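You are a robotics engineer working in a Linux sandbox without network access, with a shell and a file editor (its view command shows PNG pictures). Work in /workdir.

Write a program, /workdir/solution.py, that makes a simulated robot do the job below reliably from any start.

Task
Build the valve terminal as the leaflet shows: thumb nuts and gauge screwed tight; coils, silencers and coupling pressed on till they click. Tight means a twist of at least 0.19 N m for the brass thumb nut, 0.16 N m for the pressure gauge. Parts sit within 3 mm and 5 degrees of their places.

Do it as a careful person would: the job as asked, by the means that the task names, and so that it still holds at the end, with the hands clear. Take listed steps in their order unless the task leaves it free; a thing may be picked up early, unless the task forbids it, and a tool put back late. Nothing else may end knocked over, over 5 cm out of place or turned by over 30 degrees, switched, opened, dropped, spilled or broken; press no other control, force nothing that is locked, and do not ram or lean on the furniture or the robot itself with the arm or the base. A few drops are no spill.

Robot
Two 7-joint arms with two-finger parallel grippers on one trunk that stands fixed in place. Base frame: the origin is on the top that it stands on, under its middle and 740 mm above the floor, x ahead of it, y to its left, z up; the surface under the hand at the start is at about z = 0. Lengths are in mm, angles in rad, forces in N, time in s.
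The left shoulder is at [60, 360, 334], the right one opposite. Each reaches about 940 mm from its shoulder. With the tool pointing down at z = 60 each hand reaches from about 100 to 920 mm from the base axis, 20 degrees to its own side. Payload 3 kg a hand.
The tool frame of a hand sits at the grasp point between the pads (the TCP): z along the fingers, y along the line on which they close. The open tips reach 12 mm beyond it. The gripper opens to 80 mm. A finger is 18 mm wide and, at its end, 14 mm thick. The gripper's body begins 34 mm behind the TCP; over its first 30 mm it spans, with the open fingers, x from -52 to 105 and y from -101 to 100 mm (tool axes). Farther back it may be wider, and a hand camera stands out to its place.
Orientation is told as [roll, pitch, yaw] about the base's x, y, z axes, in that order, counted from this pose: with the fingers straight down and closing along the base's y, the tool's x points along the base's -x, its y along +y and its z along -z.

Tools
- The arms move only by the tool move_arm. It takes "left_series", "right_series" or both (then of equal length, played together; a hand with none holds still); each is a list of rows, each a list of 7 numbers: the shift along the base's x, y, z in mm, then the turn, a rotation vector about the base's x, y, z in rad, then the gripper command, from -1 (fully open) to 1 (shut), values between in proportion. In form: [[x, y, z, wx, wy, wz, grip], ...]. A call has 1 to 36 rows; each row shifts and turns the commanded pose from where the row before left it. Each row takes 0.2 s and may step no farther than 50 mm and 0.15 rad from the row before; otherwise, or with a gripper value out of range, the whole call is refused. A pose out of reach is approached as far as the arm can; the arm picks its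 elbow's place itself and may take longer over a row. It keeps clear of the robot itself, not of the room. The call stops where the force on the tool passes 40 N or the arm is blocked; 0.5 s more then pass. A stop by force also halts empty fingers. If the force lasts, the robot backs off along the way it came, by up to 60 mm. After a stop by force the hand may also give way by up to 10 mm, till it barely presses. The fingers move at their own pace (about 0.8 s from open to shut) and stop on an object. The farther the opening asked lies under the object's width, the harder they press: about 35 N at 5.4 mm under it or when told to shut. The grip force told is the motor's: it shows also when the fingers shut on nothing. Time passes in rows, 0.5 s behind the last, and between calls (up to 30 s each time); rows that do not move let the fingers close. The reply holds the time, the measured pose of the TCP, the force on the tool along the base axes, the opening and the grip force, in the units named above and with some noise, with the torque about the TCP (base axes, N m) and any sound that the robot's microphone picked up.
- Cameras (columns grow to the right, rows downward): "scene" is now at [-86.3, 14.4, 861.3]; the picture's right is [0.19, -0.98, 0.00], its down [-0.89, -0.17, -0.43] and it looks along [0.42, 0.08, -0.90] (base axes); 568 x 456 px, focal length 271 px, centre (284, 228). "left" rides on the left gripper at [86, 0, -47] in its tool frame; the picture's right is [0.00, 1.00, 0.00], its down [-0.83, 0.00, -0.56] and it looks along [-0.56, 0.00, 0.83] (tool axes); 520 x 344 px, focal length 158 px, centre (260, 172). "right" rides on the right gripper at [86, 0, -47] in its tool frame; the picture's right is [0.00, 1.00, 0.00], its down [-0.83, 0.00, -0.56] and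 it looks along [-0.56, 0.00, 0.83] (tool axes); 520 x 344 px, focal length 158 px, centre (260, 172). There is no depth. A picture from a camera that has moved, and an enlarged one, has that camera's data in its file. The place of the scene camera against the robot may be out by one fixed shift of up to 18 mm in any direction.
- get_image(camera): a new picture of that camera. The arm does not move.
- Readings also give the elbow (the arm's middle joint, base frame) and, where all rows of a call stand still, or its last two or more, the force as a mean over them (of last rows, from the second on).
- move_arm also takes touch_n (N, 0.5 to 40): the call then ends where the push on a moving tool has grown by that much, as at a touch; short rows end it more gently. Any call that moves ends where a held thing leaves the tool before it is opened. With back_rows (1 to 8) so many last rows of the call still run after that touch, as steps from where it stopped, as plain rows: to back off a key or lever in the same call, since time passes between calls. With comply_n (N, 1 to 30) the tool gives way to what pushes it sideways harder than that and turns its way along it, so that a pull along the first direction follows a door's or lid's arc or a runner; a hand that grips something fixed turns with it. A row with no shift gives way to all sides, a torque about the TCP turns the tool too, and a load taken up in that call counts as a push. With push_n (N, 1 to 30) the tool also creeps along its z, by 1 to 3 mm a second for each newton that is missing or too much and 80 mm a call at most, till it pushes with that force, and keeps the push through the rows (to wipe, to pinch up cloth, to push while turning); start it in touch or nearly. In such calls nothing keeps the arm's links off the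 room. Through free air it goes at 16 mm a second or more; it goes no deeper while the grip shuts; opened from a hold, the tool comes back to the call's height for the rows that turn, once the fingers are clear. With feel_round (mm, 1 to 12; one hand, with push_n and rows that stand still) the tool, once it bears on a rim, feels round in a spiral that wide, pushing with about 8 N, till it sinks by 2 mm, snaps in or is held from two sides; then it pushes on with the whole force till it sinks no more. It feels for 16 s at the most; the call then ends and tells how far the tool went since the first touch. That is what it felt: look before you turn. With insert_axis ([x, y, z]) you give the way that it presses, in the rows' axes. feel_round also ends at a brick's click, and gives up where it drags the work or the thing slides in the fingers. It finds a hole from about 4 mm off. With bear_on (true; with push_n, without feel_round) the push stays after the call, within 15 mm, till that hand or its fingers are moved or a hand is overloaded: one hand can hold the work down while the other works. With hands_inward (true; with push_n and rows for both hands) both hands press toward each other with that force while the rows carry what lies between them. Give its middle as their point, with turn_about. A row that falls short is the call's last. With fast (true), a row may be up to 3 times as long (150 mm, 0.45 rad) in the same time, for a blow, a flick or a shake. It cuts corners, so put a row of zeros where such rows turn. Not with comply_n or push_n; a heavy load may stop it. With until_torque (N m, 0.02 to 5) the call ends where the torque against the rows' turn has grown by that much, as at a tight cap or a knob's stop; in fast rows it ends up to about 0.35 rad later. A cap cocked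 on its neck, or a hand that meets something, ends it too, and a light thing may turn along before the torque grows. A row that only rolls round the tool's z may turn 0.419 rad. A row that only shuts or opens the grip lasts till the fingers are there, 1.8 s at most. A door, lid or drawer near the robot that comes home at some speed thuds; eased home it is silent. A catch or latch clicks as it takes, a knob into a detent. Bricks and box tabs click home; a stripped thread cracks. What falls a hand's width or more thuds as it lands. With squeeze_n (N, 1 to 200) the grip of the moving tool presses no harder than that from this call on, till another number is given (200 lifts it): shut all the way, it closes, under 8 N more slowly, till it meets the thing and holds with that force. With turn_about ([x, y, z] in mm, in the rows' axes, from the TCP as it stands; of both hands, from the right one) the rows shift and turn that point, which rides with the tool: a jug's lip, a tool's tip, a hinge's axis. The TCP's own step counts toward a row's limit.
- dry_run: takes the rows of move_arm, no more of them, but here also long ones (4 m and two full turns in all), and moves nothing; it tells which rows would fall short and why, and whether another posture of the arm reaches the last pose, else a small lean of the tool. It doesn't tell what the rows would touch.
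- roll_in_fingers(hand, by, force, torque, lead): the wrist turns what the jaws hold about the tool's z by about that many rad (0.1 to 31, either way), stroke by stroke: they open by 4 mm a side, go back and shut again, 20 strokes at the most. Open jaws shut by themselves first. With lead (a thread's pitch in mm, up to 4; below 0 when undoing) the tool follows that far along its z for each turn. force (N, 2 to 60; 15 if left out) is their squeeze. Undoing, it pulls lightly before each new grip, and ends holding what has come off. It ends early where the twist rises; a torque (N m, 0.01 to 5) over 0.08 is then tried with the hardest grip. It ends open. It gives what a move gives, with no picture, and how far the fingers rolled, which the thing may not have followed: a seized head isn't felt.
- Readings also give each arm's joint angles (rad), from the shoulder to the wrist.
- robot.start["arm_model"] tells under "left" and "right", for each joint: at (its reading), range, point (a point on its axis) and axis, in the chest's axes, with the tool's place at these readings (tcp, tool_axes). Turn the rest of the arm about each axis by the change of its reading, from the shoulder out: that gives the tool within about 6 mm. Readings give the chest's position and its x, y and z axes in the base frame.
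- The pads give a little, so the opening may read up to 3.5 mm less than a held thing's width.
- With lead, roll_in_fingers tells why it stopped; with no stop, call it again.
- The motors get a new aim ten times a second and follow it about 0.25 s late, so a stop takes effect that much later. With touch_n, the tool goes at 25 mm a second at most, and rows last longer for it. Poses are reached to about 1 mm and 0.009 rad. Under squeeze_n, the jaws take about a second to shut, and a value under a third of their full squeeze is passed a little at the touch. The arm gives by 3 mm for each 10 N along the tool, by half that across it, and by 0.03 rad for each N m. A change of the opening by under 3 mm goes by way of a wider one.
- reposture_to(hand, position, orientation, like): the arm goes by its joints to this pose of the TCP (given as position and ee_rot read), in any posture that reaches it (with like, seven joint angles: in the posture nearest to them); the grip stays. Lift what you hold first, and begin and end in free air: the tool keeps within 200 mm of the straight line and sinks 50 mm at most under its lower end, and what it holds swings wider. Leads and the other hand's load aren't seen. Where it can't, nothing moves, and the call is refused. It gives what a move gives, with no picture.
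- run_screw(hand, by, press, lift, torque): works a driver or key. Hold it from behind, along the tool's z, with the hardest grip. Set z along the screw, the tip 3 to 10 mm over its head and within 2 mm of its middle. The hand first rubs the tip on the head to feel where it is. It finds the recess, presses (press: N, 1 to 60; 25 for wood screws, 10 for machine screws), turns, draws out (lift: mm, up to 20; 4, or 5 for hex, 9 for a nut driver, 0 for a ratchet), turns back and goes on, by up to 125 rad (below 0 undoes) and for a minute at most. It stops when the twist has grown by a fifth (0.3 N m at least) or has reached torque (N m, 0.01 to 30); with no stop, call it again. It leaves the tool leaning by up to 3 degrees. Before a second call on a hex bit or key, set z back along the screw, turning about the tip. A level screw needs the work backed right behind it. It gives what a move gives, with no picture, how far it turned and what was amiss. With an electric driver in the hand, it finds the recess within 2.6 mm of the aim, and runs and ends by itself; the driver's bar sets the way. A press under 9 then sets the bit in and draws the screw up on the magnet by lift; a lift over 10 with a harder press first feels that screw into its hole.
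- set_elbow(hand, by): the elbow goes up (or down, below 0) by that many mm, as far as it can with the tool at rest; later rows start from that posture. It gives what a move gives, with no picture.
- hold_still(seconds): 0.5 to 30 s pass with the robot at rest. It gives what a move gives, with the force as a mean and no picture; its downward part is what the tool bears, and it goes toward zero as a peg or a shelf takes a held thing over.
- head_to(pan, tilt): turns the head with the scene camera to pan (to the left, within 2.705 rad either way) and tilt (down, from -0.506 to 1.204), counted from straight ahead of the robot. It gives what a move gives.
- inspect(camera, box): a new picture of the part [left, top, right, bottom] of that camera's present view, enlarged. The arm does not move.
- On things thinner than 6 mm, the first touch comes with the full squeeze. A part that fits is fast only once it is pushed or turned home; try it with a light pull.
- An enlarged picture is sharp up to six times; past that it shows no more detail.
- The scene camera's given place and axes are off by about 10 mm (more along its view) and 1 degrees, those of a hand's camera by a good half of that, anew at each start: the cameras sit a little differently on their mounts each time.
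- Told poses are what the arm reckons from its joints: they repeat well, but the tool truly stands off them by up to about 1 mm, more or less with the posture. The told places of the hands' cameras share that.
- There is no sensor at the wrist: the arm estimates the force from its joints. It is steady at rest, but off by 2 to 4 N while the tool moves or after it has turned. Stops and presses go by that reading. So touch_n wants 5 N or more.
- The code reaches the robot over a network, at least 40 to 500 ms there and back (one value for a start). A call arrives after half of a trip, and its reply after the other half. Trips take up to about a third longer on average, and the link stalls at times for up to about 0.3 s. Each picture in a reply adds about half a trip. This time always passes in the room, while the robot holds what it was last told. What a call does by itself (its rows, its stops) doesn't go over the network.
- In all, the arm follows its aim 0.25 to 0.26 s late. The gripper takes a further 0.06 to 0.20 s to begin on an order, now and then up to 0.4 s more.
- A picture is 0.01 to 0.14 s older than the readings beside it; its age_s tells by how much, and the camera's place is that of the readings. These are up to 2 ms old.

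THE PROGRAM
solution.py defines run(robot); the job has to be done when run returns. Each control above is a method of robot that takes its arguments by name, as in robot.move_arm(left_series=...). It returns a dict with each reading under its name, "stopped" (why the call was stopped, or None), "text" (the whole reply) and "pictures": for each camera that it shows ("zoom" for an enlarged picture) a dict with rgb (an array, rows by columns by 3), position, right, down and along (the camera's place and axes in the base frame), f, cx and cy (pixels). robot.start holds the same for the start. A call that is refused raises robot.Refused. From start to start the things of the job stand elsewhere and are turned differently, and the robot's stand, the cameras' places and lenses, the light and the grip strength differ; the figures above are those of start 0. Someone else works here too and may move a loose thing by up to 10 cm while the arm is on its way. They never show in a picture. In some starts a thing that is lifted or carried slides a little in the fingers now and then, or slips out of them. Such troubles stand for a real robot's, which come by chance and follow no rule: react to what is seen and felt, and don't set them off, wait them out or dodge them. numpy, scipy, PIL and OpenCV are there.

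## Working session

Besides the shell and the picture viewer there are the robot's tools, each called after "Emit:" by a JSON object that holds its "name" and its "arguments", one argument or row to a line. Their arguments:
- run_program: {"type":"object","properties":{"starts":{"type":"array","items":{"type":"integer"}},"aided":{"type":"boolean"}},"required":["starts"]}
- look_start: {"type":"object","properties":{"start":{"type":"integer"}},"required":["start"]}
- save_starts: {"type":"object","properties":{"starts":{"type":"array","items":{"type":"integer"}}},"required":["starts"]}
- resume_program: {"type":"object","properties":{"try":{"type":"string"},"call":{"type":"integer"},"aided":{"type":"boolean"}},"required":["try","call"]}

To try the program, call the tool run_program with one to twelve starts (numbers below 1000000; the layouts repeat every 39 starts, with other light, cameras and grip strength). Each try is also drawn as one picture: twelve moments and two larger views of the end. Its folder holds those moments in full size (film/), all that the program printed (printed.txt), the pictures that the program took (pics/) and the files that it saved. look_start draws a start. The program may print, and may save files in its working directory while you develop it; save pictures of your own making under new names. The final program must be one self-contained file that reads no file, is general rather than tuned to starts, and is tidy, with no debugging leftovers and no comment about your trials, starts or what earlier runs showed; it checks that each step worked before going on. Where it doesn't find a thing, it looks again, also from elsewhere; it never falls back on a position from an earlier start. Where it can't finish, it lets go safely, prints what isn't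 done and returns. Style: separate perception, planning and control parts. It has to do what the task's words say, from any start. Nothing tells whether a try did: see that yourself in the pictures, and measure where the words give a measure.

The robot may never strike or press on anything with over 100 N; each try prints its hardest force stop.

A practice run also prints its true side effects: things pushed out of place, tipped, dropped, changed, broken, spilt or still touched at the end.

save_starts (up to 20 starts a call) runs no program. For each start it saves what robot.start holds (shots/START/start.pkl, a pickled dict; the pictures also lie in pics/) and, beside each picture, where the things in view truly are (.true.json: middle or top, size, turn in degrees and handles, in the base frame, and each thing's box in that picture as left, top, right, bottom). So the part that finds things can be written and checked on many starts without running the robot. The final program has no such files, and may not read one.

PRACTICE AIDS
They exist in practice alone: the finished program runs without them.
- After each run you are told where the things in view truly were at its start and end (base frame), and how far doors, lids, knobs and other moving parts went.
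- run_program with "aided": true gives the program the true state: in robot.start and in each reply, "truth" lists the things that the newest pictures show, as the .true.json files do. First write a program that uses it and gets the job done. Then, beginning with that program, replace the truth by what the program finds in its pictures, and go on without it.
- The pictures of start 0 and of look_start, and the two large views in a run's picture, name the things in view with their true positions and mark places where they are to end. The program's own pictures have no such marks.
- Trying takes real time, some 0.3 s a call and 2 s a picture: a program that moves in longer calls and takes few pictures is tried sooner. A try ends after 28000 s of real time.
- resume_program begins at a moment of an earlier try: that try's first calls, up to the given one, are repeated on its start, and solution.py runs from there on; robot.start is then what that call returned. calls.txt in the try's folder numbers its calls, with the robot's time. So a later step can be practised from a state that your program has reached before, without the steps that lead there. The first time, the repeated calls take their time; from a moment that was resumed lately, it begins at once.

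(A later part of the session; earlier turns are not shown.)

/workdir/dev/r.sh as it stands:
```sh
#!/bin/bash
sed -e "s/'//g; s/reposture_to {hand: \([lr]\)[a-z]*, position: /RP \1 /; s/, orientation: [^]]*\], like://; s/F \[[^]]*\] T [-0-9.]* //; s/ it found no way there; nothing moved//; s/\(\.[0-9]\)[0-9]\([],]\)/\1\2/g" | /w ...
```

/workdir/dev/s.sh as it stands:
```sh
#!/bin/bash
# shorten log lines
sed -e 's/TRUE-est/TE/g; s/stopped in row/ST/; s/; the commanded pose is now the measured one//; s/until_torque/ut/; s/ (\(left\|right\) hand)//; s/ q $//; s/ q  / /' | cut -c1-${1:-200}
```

```bash
cd /workdir && cat src/f_job.py
```

```text
# ======================================================================================================================
# The job
# ======================================================================================================================

def around(point, reach, height=0.0):
    """The corners of a box on the table round a point."""
    return np.array([*point[:2], height / 2]) + CORNERS * (reach, reach, height / 2)


class Job:
    """Works through the leaflet's steps with one arm at a time, while the other waits at the side."""

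    ATTEMPTS = 30

    def __init__(self, robot):
        self.robot, self.scene = robot, Camera(robot, "scene")
        self.arms = {side: Arm(robot, side) for side in SIDES}
        self.arm = self.bench = self.planner = None
        self.aim = self.last_seen = None
        self.thread_left = [step.part.thread for step in STEPS]  # by the count of turns
        self.agenda, self.astray, self.unconfirmed, self.failures = list(agenda()), False, False, 0

    # Getting to know the bench ----------------------------------------------------------------------------------------

    def overview(self, pan, points):
        self.robot.head_to(pan=pan, tilt=1.2)
        told = camera_pose(self.robot.get_image(camera="scene")["pictures"]["scene"])
        screens = MAST + [each for arm in self.arms.values() for each in arm.links.screens(arm.joints)]
        return self.scene.views(told, points, 4.2, screens)

    def sight_manifold(self):
        """Finds the manifold with the scene camera. Gives it, the head's pan and the views."""
        region = np.array([350, 0, 0]) + CORNERS * (270, 700, 0)
        for pan, yaws in ((0, 3), (0.5, 105), (-0.5, 105)):
            views = self.overview(pan, region)
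            manifold = find_manifold(views, region.min(0), region.max(0), 0.03 * np.arange(-yaws, yaws + 1))
            if manifold and manifold.match > 0.5:
                return manifold, pan, views
        raise Mishap("the manifold was not found")

    def calibrate_hand(self, arm, manifold):
        """Finds how a hand's camera sits on its mount. Gives the manifold's pose as that arm measures it, or None."""
        room = Room([Thing(SURROUNDINGS, manifold), usual_leaflet(manifold)])
        top = carried(manifold, MANIFOLD.solids[0].middle + CORNERS * (80, 125, 14))
        views, sightings = [], []
        for tool in calibration_poses(arm.links, manifold):
            if arm.gets_to(tool, room):
                view, = arm.look(top)
                yaws = bearing(manifold[:3, 0]) + 0.03 * np.arange(-1, 2)
                sighting = find_manifold([view], top.min(0) - 30, top.max(0) + 30, yaws)
                views.append(view)
                if sighting:
                    sightings.append((view, sighting.pose))
        arm.park(room)
        arm.camera.correction, measured = calibrate_closely(views, sightings, manifold) or (np.eye(4), None)
        return measured

    def prepare(self):
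        """Parks the arms, calibrates the cameras on the manifold, and takes stock of the bench."""
        for arm in self.arms.values():
            arm.rise(308)
            arm.move(drawn_in(arm.links, arm.aim, 420))
            arm.park(Room([Thing(UNSEEN, pose())]))
        sighting, self.pan, views = self.sight_manifold()
        frames, rough = {}, raised(sighting.pose, -sighting.pose[2, 3])
        for arm in sorted(self.arms.values(), key=lambda arm: arm.links.polar(rough)[0]):
            frame = self.calibrate_hand(arm, next(iter(frames.values()), rough))
            if frame is not None:
                frames[arm.side] = frame
        if not frames:
            raise Mishap("neither hand's camera made out the manifold")
        self.bench = Bench(frames)
        self.planner = Planner(self.bench)
        self.scene.correction = calibrate(views, [(views[0], sighting.pose)], self.bench.frame, 0.01)[0]
        views = self.overview(self.pan, self.bench.spots)
        behind = around(carried(self.bench.frame, (280, 0, 0)), 280)
        leaflet = find_leaflet(Ground(views, behind.min(0), behind.max(0)), self.bench.frame)
        self.bench.fix(leaflet or usual_leaflet(self.bench.frame))
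        self.bench.take_stock(views, self.bench.spots)
        return True

    def use(self, side):
        """Makes one arm, or none, the working one, after parking the one that has worked so far."""
        if self.arm and self.arm.side != side:
            self.arm.park(self.planner.room())
        self.arm = self.arms.get(side)

    def look_over(self, point, heading=0.0):
        """Takes stock round a point with a hand's camera."""
        room, busy = self.planner.room(), self.arm and self.arm.side
        options = [(cost + (side != busy), side, tool) for side, links in self.planner.arms.items()
                   for cost, tool in itertools.islice(lookouts(links, point * (1, 1, 0), heading, room), 2)]
        self.bench.seen |= norm(self.bench.spots[:, :2] - point[:2], axis=1) < 40
        for _, side, tool in sorted(options, key=lambda option: option[0]):
            self.use(side)
            self.arm.asked = 80.0
            if self.arm.gets_to(tool, room):
                self.bench.take_stock(self.arm.look(around(point, 200, 50), 1.9), around(point, 240))
                return

    def search(self):
        """Looks about ever more widely, pausing after each look. A part that has gone astray is looked for first."""
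        if self.astray:
            self.look_over(self.last_seen, heading_of(self.arm.tool))
            self.astray = False
        yield
        if self.last_seen is not None:
            for heading in (PI / 2, -PI / 2):
                self.look_over(self.last_seen, heading)
                yield
            self.use(None)
            self.bench.seen[:] = False
            self.bench.take_stock(self.overview(self.pan, self.bench.spots), self.bench.spots)
            yield
        for heading in (0.0, PI):
            while (spot := blind_spot(self.bench.spots[~self.bench.seen], self.bench.frame)) is not None:
                self.look_over(spot, heading)
                yield
            self.bench.seen[:] = heading > 0

    # Taking a part ----------------------------------------------------------------------------------------------------

    def choose(self, step, things):
        """A plan for one of the things that the step can use, else for one that is in the way of these."""
        busy, parts = self.arm and self.arm.side, [thing for thing in things if thing.kind in PARTS]
        wanted = [thing for thing in parts if thing.kind is step.part]
        plan = (self.planner.plan(step, list(filter(self.planner.is_urgent, parts)), busy)
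                or self.planner.plan(step, wanted, busy) or self.planner.drag(wanted))
        hemmed_in = [thing for thing in self.bench.loose if thing.kind is step.part]
        for reach in (35, 110):
            plan = plan or self.planner.plan(step, [thing for thing in parts if thing.kind is not step.part
                                                    and distance(thing.points(), hemmed_in) < reach], busy)
        if wanted and not plan:
            self.last_seen = wanted[0].middle
        return plan

    def go_above(self, plan):
        self.use(plan.side)
        self.aim, self.last_seen, self.arm.asked = plan.pick.tool, plan.thing.middle, min(plan.pick.opening, 80.0)
        self.arm.travel(lifted(self.aim, plan.grasp and plan.grasp.load), self.planner.room(), then=[self.aim])

    def approach(self, step):
        """Brings a hand over a part for the step. Gives a plan made from a close look at it, and that look."""
        for _ in self.search():
            for _ in range(4):
                plan = self.choose(step, self.bench.loose)
                if not plan:
                    break
                self.go_above(plan)
                views = self.arm.look(np.vstack([around(plan.thing.middle, 65, 30), plan.thing.points()]))
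                plan.thing.match = 0.0
                found = self.bench.take_stock(views, around(plan.thing.middle, 170))
                plan = self.choose(step, [thing for thing in found if norm(thing.middle - plan.thing.middle) < 35])
                if plan and plan.side == self.arm.side:
                    if norm(difference(self.aim, plan.pick.tool)[1]) > 0.15:
                        self.go_above(plan)
                    return plan, views
                self.planner.setbacks.append((self.arm.side, self.aim))
        raise LookupError(f"no {step.part.name} was found that the hands can take")

    def drag(self, plan):
        """Presses on a part with the fingertips and draws it over the table."""
        arm, tool = self.arm, plan.pick.tool
        arm.move(lifted(tool), raised(tool, 10))
        arm.settle(raised(tool, 4))
        arm.press(7, 1.4)
        arm.play(between(arm.aim, moved(arm.aim, plan.drag), 5), push_n=7)
        self.bench.loose.remove(plan.thing)
        self.bench.loose.append(Thing(plan.thing.kind, moved(plan.thing.pose, plan.drag)))
        arm.rise()

    def fetch(self, plan, views):
        """Takes up a part, after a last look from just above it."""
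        arm, thing = self.arm, plan.thing
        hover = lifted(plan.pick.tool, height=thing.points()[:, 2].max() + 8)
        arm.move(lifted(hover), hover)
        close = arm.look(carried(thing.pose, thing.kind.middle + CORNERS * (thing.kind.size / 2 + 10)))
        latest = fit_resting(close, thing, self.bench.built())
        if latest.match < 0.4 or norm(latest.pose[:3, 3] - thing.pose[:3, 3]) > 3:
            self.bench.loose.remove(thing)
            self.astray = latest.match < 0.7
            self.bench.loose += [] if self.astray else [latest]
            raise Mishap(f"the {thing.kind.name} does not lie as it was seen")
        change = fit_pose(views + close, latest, ON_LEVEL, self.bench.built(), reach=1.5).pose @ inv(thing.pose)
        if not thing.kind.period and thing.tilt() < 0.3:
            change = pose(carried(change, thing.middle) - thing.middle)
        pick = corrected(plan.pick, change)
        arm.move(pick @ inv(plan.pick.tool) @ hover)
        arm.settle(pick)
        arm.take(plan.grasp._replace(load=squared(as_held(Thing(thing.kind, change @ thing.pose), arm.tool))))
        self.bench.loose.remove(thing)
        self.failures = 0
        arm.rise()

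    # Putting it on ----------------------------------------------------------------------------------------------------

    def check_load(self):
        """Looks how the part sits in the fingers."""
        arm, kind = self.arm, self.arm.load.kind
        if not arm.holds():
            raise Mishap(f"the {kind.name} has left the fingers")
        corners = carried(arm.load.pose, kind.middle + CORNERS * (kind.size / 2 + 8))
        load = fit_load(arm.look(carried(arm.tool, corners)), arm.tool, arm.load)
        if load.match > 0.3:
            arm.grasp = arm.grasp._replace(load=load)

    def carry(self, choose_place, above):
        """Carries the part to just above a place, looking at it on the way and choosing anew if it has slid."""
        arm = self.arm
        for _ in range(3):
            place, load = choose_place(), arm.load
            if place.tool is None:
                return None
            self.aim, hover = place.tool, raised(place.tool, above)
            arm.travel(lifted(hover, load), self.planner.room(), then=[hover, place.tool])
            arm.move(raised(hover, 12))
            self.check_load()
            shift, turn = difference(load.pose, arm.load.pose)
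            if norm(shift) < 2 and norm(turn) < 0.05:
                place = place._replace(tool=place.tool @ load.pose @ inv(arm.load.pose))
                arm.settle(raised(place.tool, above), arm.load.pose[:3, 3])
                return place
        raise Mishap(f"the {arm.load.kind.name} keeps sliding in the fingers")

    def set_down(self):
        """Sets the part down in a free place, from which it is easier to take."""
        arm = self.arm
        place = self.carry(lambda: self.planner.resting(arm.side, arm.grasp), 5)
        if not place:
            raise Mishap(f"there is no place to set the {arm.load.kind.name} down")
        arm.press(6, 1.2)
        thing = Thing(arm.load.kind, arm.tool @ arm.load.pose).settled()
        arm.release(place.opening)
        self.bench.loose.append(thing)
        self.planner.detours.append(thing.kind)
        self.last_seen = thing.middle
        arm.rise()

    def insert(self, step):
        """Pushes the part from just above its seat onto it, or onto the beginning of its thread."""
        arm, part = self.arm, step.part

        def short():
            return (arm.tool @ arm.load.pose)[2, 3] - step.seat[2, 3] - part.thread

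        engaged = (part.entry - part.thread) / 2
        room_under_tips = carried(arm.tool, finger_corners(arm.opening))[:, 2].min() - MANIFOLD_TOP - 1.5
        if room_under_tips < short() and not part.clicks:
            arm.play(between(arm.aim, raised(arm.aim, -room_under_tips), 1.4), touch_n=6)
            if short() < engaged:
                return
        clicked, before = False, np.inf
        while not clicked and 1 < short() < before - 1:
            before, clicked = short(), arm.press(8, short() / 12 + 0.8, comply_n=3)
        if not clicked and short() > engaged:
            clicked = arm.press(10, 1, feel_round=3)
        for force in (16, 24, 30) if part.clicks else ():
            if not clicked and short() < engaged:
                clicked = arm.press(force, 1.5, comply_n=3)
        if not clicked and short() > engaged:
            self.check_load()
        if not clicked and (part.clicks or short() > engaged):
            raise Mishap(f"the {part.name} stays {short():.1f} mm short of its seat")

    def sight_on_seat(self, step):
        """The part as the hand's camera sees it on its seat or on its thread. None if it does not show there."""
        seat, part = self.bench.seat(step, self.arm.side), step.part
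        views = self.arm.look(carried(seat, part.middle + CORNERS * (part.size / 2 + 14)))
        return fit_seated(views, Thing(part, seat), [each for each in self.bench.built()
                                                     if each is not self.bench.on_seat(step)])

    def confirm(self, step):
        """Makes sure that the part is on its seat, looking from other sides if need be."""
        arm, seat = self.arm, self.bench.seat(step, self.arm.side)
        self.last_seen, self.astray = seat[:3, 3], True
        arm.rise()
        others = lookouts(arm.links, seat[:3, 3], heading_of(arm.tool) + PI / 2, self.planner.room())
        for _, tool in [(0, arm.aim), *itertools.islice(others, 0, 4, 3)]:
            if (tool is arm.aim or arm.gets_to(tool, self.planner.room())) and self.sight_on_seat(step):
                self.bench.seated.append(Thing(step.part, raised(seat, step.part.thread)))
                self.astray = self.unconfirmed = False
                return True
        self.unconfirmed = False
        raise Mishap(f"the {step.part.name} is not seen on its seat")

    def put_on(self, step):
        """Gets a part and puts it on. Tells whether it did, or only moved a part to get at it better."""
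        if self.unconfirmed:
            return self.confirm(step)
        if not (self.arm and self.arm.grasp):
            plan, views = self.approach(step)
            if not plan.grasp:
                self.drag(plan)
                return False
            self.fetch(plan, views)
        arm, part = self.arm, step.part
        place = arm.load.kind is part and self.failures < 2 and self.carry(
            lambda: self.planner.seating(arm.side, step, arm.grasp), part.entry - part.thread + 5)
        if not place:
            self.set_down()
            return False
        self.insert(step)
        self.unconfirmed = True
        arm.release(place.opening)
        return self.confirm(step)

    # Screwing ---------------------------------------------------------------------------------------------------------

    def go_to_thread(self, step):
        """Brings open fingers to both sides of the part where it stands on its thread. Gives the way to turn it."""
        stroke, height = self.planner.stroke(step, self.arm and self.arm.side), max(self.thread_left[step.number], 0)
        if not stroke:
            raise LookupError(f"neither hand can turn the {step.part.name}")
        self.use(stroke.side)
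        arm, self.aim, self.arm.asked = self.arm, stroke.tool, stroke.opening
        sweep = [moved(stroke.tool, turn=(0, 0, -angle)) for angle in np.linspace(0, stroke.angle, 4)]
        arm.travel(lifted(stroke.tool), self.planner.room(), then=sweep)
        arm.move(raised(stroke.tool, height + 16))
        arm.settle(raised(stroke.tool, height))
        return stroke

    def regrip(self, step, stroke):
        self.arm.regrip(raised(stroke.tool, max(self.thread_left[step.number], 0)), stroke.opening)
        if abs(self.arm.opening - step.part.widths[1]) > 3.5:
            raise Mishap(f"the fingers closed to {self.arm.opening} mm on the {step.part.name}")

    def turn(self, step, angle):
        advance = angle / (2 * PI) * THREAD_PITCH
        self.arm.screw(angle, np.clip(self.thread_left[step.number], 0, advance))
        self.thread_left[step.number] -= advance

    def tighten(self, step, stroke):
        """Turns the part on till fresh grips keep meeting more than the twist asked. Tells whether they did.

        The pads slip before the thread is harmed. Shutting on the part may ease it, so a turn always comes last.
        """
        firm = 0
        for _ in range(10):
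            self.regrip(step, stroke)
            met = self.arm.meets(TIGHT[step.part])
            self.turn(step, min(stroke.angle, 0.15 if met else 0.8))
            firm = firm + 1 if met else max(firm - 0.5, 0)
            if firm >= 2:
                return True
        return False

    def screw(self, step, tight):
        """Screws a part down till it nearly bears on its seat, or till it is tight if asked."""
        part, stroke = step.part, self.go_to_thread(step)
        while (way := self.thread_left[step.number] + (GIVE[part] if tight else -0.3)) > 0.01:
            self.regrip(step, stroke)
            self.turn(step, min(stroke.angle, 2 * PI * way / THREAD_PITCH))
        firm = tight and self.tighten(step, stroke)
        self.arm.grip(stroke.opening)
        self.arm.rise()
        seen = self.sight_on_seat(step)
        height = max(seen.pose[2, 3] - step.seat[2, 3], 0) if seen else 0
        self.bench.seated[step.number] = Thing(part, raised(self.bench.seat(step, stroke.side), height))
        if height > 1.5:
            self.thread_left[step.number] = height
            raise Mishap(f"the {part.name} stays {height:.1f} mm over its seat")
        if tight and not firm:
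            raise Mishap(f"the twist on the {part.name} does not rise to {TIGHT[part]} N m")
        return True

    # The whole --------------------------------------------------------------------------------------------------------

    def recover(self, mishap):
        """Backs away after a mishap, with open fingers unless they still hold their part."""
        print(f"trying again: {mishap}")
        arm = self.arm
        if not arm:
            return
        if self.aim is not None:
            self.planner.setbacks += [(arm.side, self.aim)] * (1 + isinstance(mishap, OutOfReach))
        self.failures += 1
        if arm.grasp and not arm.holds():
            self.last_seen, self.astray = arm.tool[:3, 3], True
        if arm.asked == 0 and not arm.holds():
            arm.release(arm.opening + 8)
        arm.play(between(arm.aim, lifted(arm.aim, arm.load), 15))

    def persist(self, action, *arguments):
        """Repeats an action until it tells that it has worked."""
        for _ in range(self.ATTEMPTS):
            try:
                if action(*arguments):
                    return
            except (Mishap, self.robot.Refused) as mishap:
                self.recover(mishap)
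        raise LookupError("too many attempts have failed")

    def build(self):
        self.persist(self.prepare)
        while self.agenda:
            work, step = self.agenda[0]
            self.last_seen, self.planner.detours = None, []
            if work == PUT_ON:
                self.persist(self.put_on, step)
            else:
                self.persist(self.screw, step, work == TIGHTEN)
            self.agenda.pop(0)

    def withdraw(self):
        """Sets down what the hand may still hold, and parks the arm."""
        if self.arm and self.arm.grasp:
            self.set_down()
        self.use(None)
        return True


def run(robot):
    job = Job(robot)
    for stage in (job.build, lambda: job.persist(job.withdraw)):
        try:
            stage()
        except (Mishap, LookupError, robot.Refused) as trouble:
            print(f"giving up: {trouble}")
    for work, step in job.agenda:
        print(f"not done: {work} the {step.part.name}")
```

```bash
cd /workdir && sed -n 300,520p runs/045_start121/out.txt | grep -v "inspect\|dry ok" | dev/r.sh 140 | head -90; ls runs/045_start121 | head -30; ls runs/045_start121/pics | wc -l
```

```text
  #240 t411 RP r [450.9, -626.5, 150.0] [-0.5, 0.1, -0.1, 2.4, 0.0, 0.5, -0.0]} [451.1, -626.4, 150.5] [-0.002, 0.0, -0.522] o 79.9 q [-0.5,
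  #242 t412  {right: 1} [451.0, -626.3, 150.4] [-0.002, 0.0, -0.522] o 79.9
take_stock:  cpu1.7
  #248 t417  {right: 8} [503.6, -344.9, 169.8] [0.002, 0.0, -0.002] o 79.9
take_stock: bar(403.5,-297.5,-0.0 y86.1 t0.0 m0.96) coil(453.7,-202.2,-0.0 y149.0 t0.0 m0.83) cpu1.1
  #253 t437 RP r [392.5, -666.9, 220.3] [-0.9, -0.1, 0.2, 2.5, 0.0, 0.7, -0.0]} [392.8, -667.3, 220.4] [0.003, 0.004, -0.773] o 79.9 q [-0.9
  #254 t439 RP r [83.7, -813.1, 272.3] [-1.7, -0.2, 0.2, 2.4, 0.0, 0.8, -0.0]} [83.5, -812.4, 272.7] [0.0, 0.005, -1.538] o 79.9 q [-1.8, -0
  #255 t441 RP r [-232.8, -698.1, 324.5] [-2.6, -0.3, 0.3, 2.4, 0.1, 1.0, -0.0]} [-233.1, -697.3, 325.2] [0.0, 0.009, -2.304] o 79.9 q [-2.5
  #256 t455 RP l [-318.0, 446.6, 370.5] [-2.5, -0.5, -0.2, 2.5, -0.3, 1.1, -0.8]} [-317.9, 446.0, 370.6] [0.133, 0.082, 1.8] o 40.0 q [-2.5,
  #257 t457 RP l [-274.0, 240.0, 330.6] [-2.6, -0.8, -0.7, 2.6, -0.7, 1.2, -1.6]} [-274.1, 239.8, 330.5] [0.022, 0.126, 1.237] o 40.0 q [-2.
  #258 t459 RP l [-195.3, 158.6, 220.0] [-2.6, -1.1, -1.1, 2.8, -1.0, 1.3, -2.4]} [-194.9, 158.2, 219.9] [0.005, 0.002, 0.522] o 40.0 q [-2.
  #260 t460  {left: 1} [-196.0, 159.1, 219.6] [-0.003, -0.002, 0.524] o 79.9
take_stock: coil(113.2,61.6,0.0 y83.5 t0.0 m0.90) cpu1.1
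  #263 t468 RP l [-263.7, 450.1, 309.5] [-1.7, -1.0, -0.9, 2.6, -0.8, 1.4, -1.9]} [-263.1, 450.6, 309.1] [-0.075, 0.004, 0.178] o 79.9 q [-1
  #264 t470 RP l [-15.6, 667.3, 405.0] [-0.8, -1.0, -0.6, 2.4, -0.5, 1.6, -1.4]} [-15.1, 667.3, 404.8] [-0.092, 0.0, -0.239] o 79.9 q [-0.8,
  #265 t472 RP l [283.4, 518.1, 491.5] [0.1, -0.9, -0.4, 2.3, -0.3, 1.8, -0.9]} [284.1, 517.8, 491.9] [-0.094, 0.077, -0.742] o 79.9 q [0.1,
  #266 t475 RP l [224.4, 200.7, 558.1] [1.1, -0.8, -0.1, 2.1, -0.0, 1.9, -0.3]} [224.7, 200.2, 558.1] [-0.092, 0.138, -1.332] o 79.9 q [1.1,
  #267 t477 RP l [-89.3, 205.1, 600.6] [2.0, -0.7, 0.0, 2.0, 0.1, 2.1, 0.1]} [-89.6, 205.2, 600.8] [-0.042, 0.246, -2.004] o 79.9 q [2.0, -0
  #268 t479 RP l [-270.5, 113.8, 479.8] [1.1, -0.9, 0.8, 2.1, 0.7, 1.7, 0.9]} [-270.7, 113.4, 479.5] [-0.033, 0.016, -0.903] o 79.9 q [1.2, 
  #269 t482 RP l [-140.7, -111.5, 170.0] [0.2, -1.1, 1.6, 2.2, 1.2, 1.2, 1.7]} [-141.1, -111.3, 169.6] [-0.002, -0.002, 0.525] o 79.9 q [0.2
  #271 t483  {left: 1} [-140.9, -111.3, 170.4] [-0.004, -0.002, 0.524] o 79.9
take_stock: nut(42.4,-242.2,0.0 y115.1 t0.0 m1.00) holder(76.6,77.6,0.0 y-0.6 t0.0 m0.90) holder(146.6,134.6,0.0 y177.7 t0.0 m0.96) holder(8
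  #276 t516 RP l [-360.8, 304.6, 157.3] [0.9, -0.3, 1.9, 2.3, 0.4, 1.1, 1.0]} [-360.7, 304.6, 156.6] [0.385, 0.2, -1.586] o 79.9 q [1.0, -0.
  #277 t518 RP l [-232.8, 698.1, 324.5] [1.6, 0.4, 2.3, 2.3, -0.3, 1.0, 0.2]} [-232.4, 697.5, 325.0] [0.005, 0.012, 2.3] o 79.9 q [1.7, 0.4,
  #279 t519  {left: 1} [-233.1, 698.0, 324.4] [-0.003, 0.007, 2.306] o 79.9
  #280 t523 RP r [68.4, -830.5, 401.4] [-1.8, -0.2, 0.2, 2.2, 0.0, 1.2, -0.5]} [69.8, -830.7, 401.6] [-0.042, 0.009, -1.072] o 79.9 q [-1.9,
  #281 t526 RP r [388.6, -709.6, 479.2] [-1.1, -0.2, 0.3, 2.0, 0.0, 1.3, -1.0]} [387.8, -710.1, 479.2] [-0.065, 0.047, 0.152] o 79.9 q [-1.1
  #282 t528 RP r [533.0, -396.7, 556.1] [-0.4, -0.2, 0.3, 1.8, -0.0, 1.5, -1.4]} [532.4, -396.4, 556.3] [-0.061, 0.119, 1.3] o 79.9 q [-0.4,
  #283 t529 RP r [615.8, -173.0, 518.7] [0.0, -0.0, 0.2, 1.6, 0.0, 1.3, -0.7]} [615.1, -173.2, 518.8] [-0.057, -0.142, 1.019] o 79.9 q [-0.0
  #284 t532 RP r [572.6, 102.0, 451.3] [0.5, 0.2, 0.1, 1.4, 0.1, 1.1, 0.0]} [573.0, 101.4, 451.4] [0.185, -0.2, 0.597] o 79.9 q [0.5, 0.3, 0
  #285 t534 RP r [375.8, 348.3, 358.0] [1.0, 0.5, 0.0, 1.3, 0.2, 0.9, 0.8]} [375.8, 347.7, 358.2] [0.373, -0.0, 0.197] o 79.9 q [1.1, 0.5, 0
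  #286 t536 RP r [550.4, 212.4, 170.0] [0.8, 0.8, 0.0, 1.2, -0.0, 1.0, 0.8]} [550.0, 212.7, 170.7] [-0.004, 0.002, 0.002] o 79.9 q [0.8, 0.8
  #288 t538  {right: 1} [551.1, 212.4, 169.7] [0.005, 0.002, 0.002] o 79.9
take_stock: valve(498.1,204.7,-0.0 y-91.1 t0.0 m0.83) cpu2.3
  #294 t544  {right: 8} [365.1, 280.9, 219.9] [0.007, -0.004, 1.049] o 79.9
take_stock: valve(338.4,267.2,-0.0 y38.7 t0.0 m0.80) cpu4.5
  #298 t552  {right: 11} [485.8, -103.2, 219.7] [0.007, 0.0, -0.003] o 79.9 q [0.5, 0.0, 0.0, 2.4, 0.0, 0.8, 0.5]
take_stock:  
  #302 t559  {right: 24} [643.6, -563.8, 149.6] [0.007, 0.002, 0.002] o 79.9 q [0.0, 0.5, -0.4, 1.9, 0.3, 0.8, -0.5]
take_stock:  cpu1.7
  #308 t566  {right: 17} [486.5, -199.6, 219.6] [0.002, 0.0, 0.002] o 79.9 q [0.5, -0.1, -0.1, 2.5, -0.0, 0.7, 0.4]
take_stock:  
  #311 t599 RP r [496.0, -495.8, 247.3] [-0.3, -0.1, -0.0, 2.4, 0.0, 0.8, 0.2]} [496.1, -495.9, 247.3] [0.009, 0.0, -0.578] o 79.9 q [-0.3, 
  #312 t601 RP r [319.5, -734.4, 274.4] [-1.0, -0.2, 0.1, 2.4, 0.0, 0.8, 0.1]} [319.3, -734.3, 275.0] [0.012, 0.0, -1.1] o 79.9 q [-1.1, -0.
  #313 t604 RP r [35.1, -811.7, 300.5] [-1.8, -0.2, 0.2, 2.4, 0.0, 0.9, 0.0]} [36.0, -811.6, 300.3] [0.009, 0.005, -1.7] o 79.9 q [-1.8, -0.
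  #314 t606 RP r [-232.8, -698.1, 324.5] [-2.6, -0.3, 0.3, 2.4, 0.1, 1.0, -0.0]} [-232.4, -697.5, 325.3] [-0.002, 0.009, -2.307] o 79.9 q [-
  #316 t610  {left: 17} [-223.9, 428.8, 219.7] [-0.005, 0.002, 0.0] o 79.9 q [1.3, 1.3, 2.0, 2.9, -1.1, 1.4, -2.1]
take_stock:  cpu0.9
  #320 t644  {left: 17} [-232.8, 698.0, 324.2] [-0.004, 0.007, 2.311] o 79.9 q [1.7, 0.4, 2.4, 2.4, -0.3, 1.1, 0.3]
  #321 t647 RP r [65.7, -828.4, 302.8] [-1.7, -0.2, 0.1, 2.3, 0.0, 0.9, 0.1]} [66.7, -828.7, 303.0] [0.005, 0.009, -1.731] o 79.9 q [-1.8, -
  #322 t649 RP r [389.2, -721.4, 277.7] [-1.0, -0.1, 0.1, 2.3, 0.0, 0.9, 0.3]} [389.9, -721.5, 277.3] [0.007, 0.002, -1.155] o 79.9 q [-1.0,
  #323 t652 RP r [564.8, -413.1, 250.0] [-0.2, -0.0, 0.1, 2.3, 0.0, 0.8, 0.4]} [564.9, -413.9, 250.4] [0.005, 0.003, -0.578] o 79.9 q [-0.6,
  #324 t655 RP r [485.7, -54.0, 220.0] [0.5, 0.0, 0.1, 2.2, -0.0, 0.7, 0.6]} [485.6, -54.8, 220.1] [-0.002, 0.003, -0.004] o 79.9 q [0.4, 0.
  #326 t656  {right: 1} [485.5, -53.9, 220.4] [-0.001, -0.005, 0.005] o 79.9
take_stock:  
  #330 t659  {right: 5} [486.7, -247.0, 219.7] [-0.001, -0.005, 0.005] o 79.9
take_stock:  cpu0.5
  #333 t663 RP r [407.0, -582.9, 203.5] [-0.5, -0.1, -0.0, 2.6, -0.0, 0.6, -0.5]} [407.2, -583.0, 203.4] [0.0, -0.005, 0.005] o 79.9 q [-0.5
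  #334 t665 RP r [125.1, -736.5, 186.6] [-1.3, -0.2, -0.0, 2.7, -0.0, 0.6, -1.3]} [125.1, -735.4, 186.6] [-0.004, 0.0, 0.005] o 79.9 q [-1.3
  #335 t667 RP r [-153.5, -638.2, 170.0] [-2.1, -0.2, -0.0, 2.8, -0.0, 0.5, -2.2]} [-152.8, -637.5, 169.7] [0.0, 0.0, 0.002] o 79.9 q [-2.2,
  #337 t668  {right: 1} [-153.9, -638.5, 169.7] [0.002, 0.002, 0.002] o 79.9
take_stock:  cpu3.0
  #342 t676 RP r [41.7, -744.5, 269.7] [-1.8, -0.4, 0.2, 2.7, 0.3, 0.7, -1.6]} [41.4, -744.0, 269.7] [-0.093, -0.119, -0.206] o 79.9 q [-1.8
  #343 t677 RP r [298.6, -681.8, 364.1] [-1.5, -0.6, 0.4, 2.6, 0.6, 1.0, -1.0]} [298.4, -681.7, 364.4] [0.007, -0.309, -0.323] o 79.9 q [-1.
  #344 t680 RP r [503.4, -479.9, 331.5] [-0.6, -0.3, 0.3, 2.4, 0.4, 0.8, -1.4]} [502.3, -480.0, 331.7] [-0.056, -0.258, 0.829] o 79.9 q [-0.
  #345 t683 RP r [534.4, -152.9, 256.7] [0.2, -0.0, 0.1, 2.3, 0.2, 0.7, -1.7]} [534.1, -152.7, 256.3] [-0.077, -0.142, 1.9] o 79.9 q [0.2, -
  #346 t685 RP r [315.1, 138.5, 150.0] [1.1, 0.3, -0.0, 2.1, 0.0, 0.6, -2.0]} [315.1, 137.7, 150.1] [0.003, -0.001, -3.139] o 79.9 q [1.1, 0
  #348 t686  {right: 1} [314.9, 139.1, 150.2] [0.002, -0.001, -3.141] o 79.9
take_stock: nut(419.4,-80.5,0.0 y-45.3 t0.0 m0.97) block(319.1,134.0,-0.1 y-177.0 t0.0 m1.00) silencer(192.6,17.4,0.0 y105.5 t0.0 m0.82) val
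  #354 t695  {right: 15} [407.1, -345.8, 170.1] [-0.002, -0.003, 3.137] o 79.9 q [0.4, -0.3, -0.4, 2.9, -0.2, 0.6, -2.9]
take_stock: bar(404.5,-296.1,-0.1 y86.1 t0.0 m0.98) silencer(274.6,-339.7,-0.0 y66.2 t0.0 m0.92) coupling(156.1,-273.7,0.0 y128.2 t0.0 m0.75
  #359 t702 RP r [379.2, -567.4, 209.5] [-0.3, -0.3, -0.2, 2.7, -0.1, 0.6, -2.2]} [379.4, -567.2, 209.7] [0.007, 0.021, 1.756] o 79.9 q [-0.
  #360 t704 RP r [220.6, -734.7, 249.5] [-1.0, -0.3, -0.0, 2.6, -0.0, 0.8, -1.4]} [220.8, -734.3, 249.4] [-0.0, 0.0, 0.389] o 79.9 q [-1.1, 
  #361 t706 RP r [-9.8, -783.7, 288.3] [-1.8, -0.3, 0.1, 2.5, 0.0, 0.9, -0.7]} [-10.0, -783.5, 288.6] [-0.0, 0.014, -0.972] o 79.9 q [-1.8, 
  #362 t708 RP r [-232.8, -698.1, 324.5] [-2.6, -0.3, 0.3, 2.4, 0.1, 1.0, -0.0]} [-233.0, -697.9, 324.8] [0.0, 0.009, -2.309] o 79.9 q [-2.5
  #363 t738 RP l [-254.4, 460.8, 223.6] [1.8, -0.0, 1.6, 2.3, 0.0, 1.5, -0.1]} [-254.2, 459.9, 223.8] [-0.222, 0.747, 2.617] o 79.9 q [1.8, 
  #364 t740 RP l [-226.2, 353.9, 350.6] [1.9, -0.4, 0.8, 2.3, 0.4, 2.0, -0.6]} [-226.1, 353.3, 350.1] [-0.696, 0.6, 2.817] o 79.9 q [1.9, -0
  #365 t742 RP l [-125.8, 366.6, 573.7] [2.0, -0.8, 0.1, 2.3, 0.8, 2.4, -1.1]} [-125.5, 366.1, 573.8] [-0.936, -0.408, 2.819] o 79.9 q [2.0,
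  #366 t744 RP l [2.3, 165.0, 610.7] [1.4, -0.5, -0.2, 2.2, 1.0, 2.5, -1.2]} [2.4, 164.4, 610.4] [-1.4, -0.808, -2.375] o 79.9 q [1.4, -0.6,
  #367 t747 RP l [62.6, -16.3, 327.9] [1.6, -0.2, -0.3, 2.3, 0.5, 1.5, -1.5]} [62.4, -16.2, 327.4] [-0.691, -0.534, -2.4] o 79.9 q [1.6, -0.
  #368 t749 RP l [169.6, -104.3, 150.0] [1.8, 0.1, -0.5, 2.4, 0.1, 0.5, -1.8]} [170.1, -103.6, 150.2] [-0.002, -0.002, -3.1] o 79.9 q [1.8, 
  #370 t750  {left: 1} [168.8, -104.8, 150.3] [-0.002, -0.002, -3.138] o 79.9
take_stock: nut(42.6,-241.9,0.0 y115.1 t0.0 m0.98) silencer(193.6,17.1,-0.0 y98.9 t0.0 m0.95) coupling(155.4,-273.3,0.0 y137.0 t0.0 m0.86) c
  #376 t760  {left: 7} [437.6, -55.4, 149.7] [0.0, 0.002, 3.135] o 79.9
take_stock: block(320.4,133.5,-0.1 y-178.6 t0.0 m0.93) nut(418.6,-79.9,0.0 y-49.9 t0.0 m0.98) valve(392.5,85.1,-0.0 y-85.5 t0.0 m0.80) coil(
  #382 t766  {left: 7} [509.0, 211.8, 149.8] [0.005, 0.003, 3.1] o 79.9
take_stock: block(319.2,135.3,-0.1 y-177.1 t0.0 m0.93) coil(369.4,2.8,-0.0 y172.3 t0.0 m0.97) valve(498.2,206.3,-0.0 y-91.6 t0.0 m0.84) valv
  #387 t773 RP l [530.6, 181.0, 247.4] [0.8, -0.0, -0.4, 2.3, 0.1, 0.8, -2.4]} [530.6, 181.0, 247.6] [0.068, -0.068, -2.754] o 79.9 q [0.9, 
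  #388 t775 RP l [548.0, 630.7, 374.2] [0.2, -0.0, -0.8, 2.0, 0.2, 1.1, -1.9]} [549.1, 629.8, 374.3] [0.098, -0.216, -1.297] o 79.9 q [0.4, 
  #389 t779 RP l [300.2, 823.6, 359.8] [-0.6, -0.1, -0.4, 2.1, 0.1, 1.1, -1.3]} [301.0, 823.7, 359.9] [-0.058, -0.211, -0.086] o 79.9 q [-0.
calls.txt
d_112_stock.pkl
d_114_fetch.pkl
d_114_resting.pkl
d_124_load.pkl
d_129_seated.pkl
d_132_stock.pkl
d_134_fetch.pkl
d_134_resting.pkl
d_143_load.pkl
d_150_seated.pkl
d_153_stock.pkl
d_155_fetch.pkl
d_155_resting.pkl
d_163_load.pkl
d_170_seated.pkl
d_173_stock.pkl
d_175_fetch.pkl
d_175_resting.pkl
d_192_stock.pkl
d_198_stock.pkl
d_204_stock.pkl
d_216_stock.pkl
d_220_stock.pkl
d_228_stock.pkl
d_237_stock.pkl
d_246_stock.pkl
d_252_stock.pkl
d_262_stock.pkl
d_275_stock.pkl
254
```

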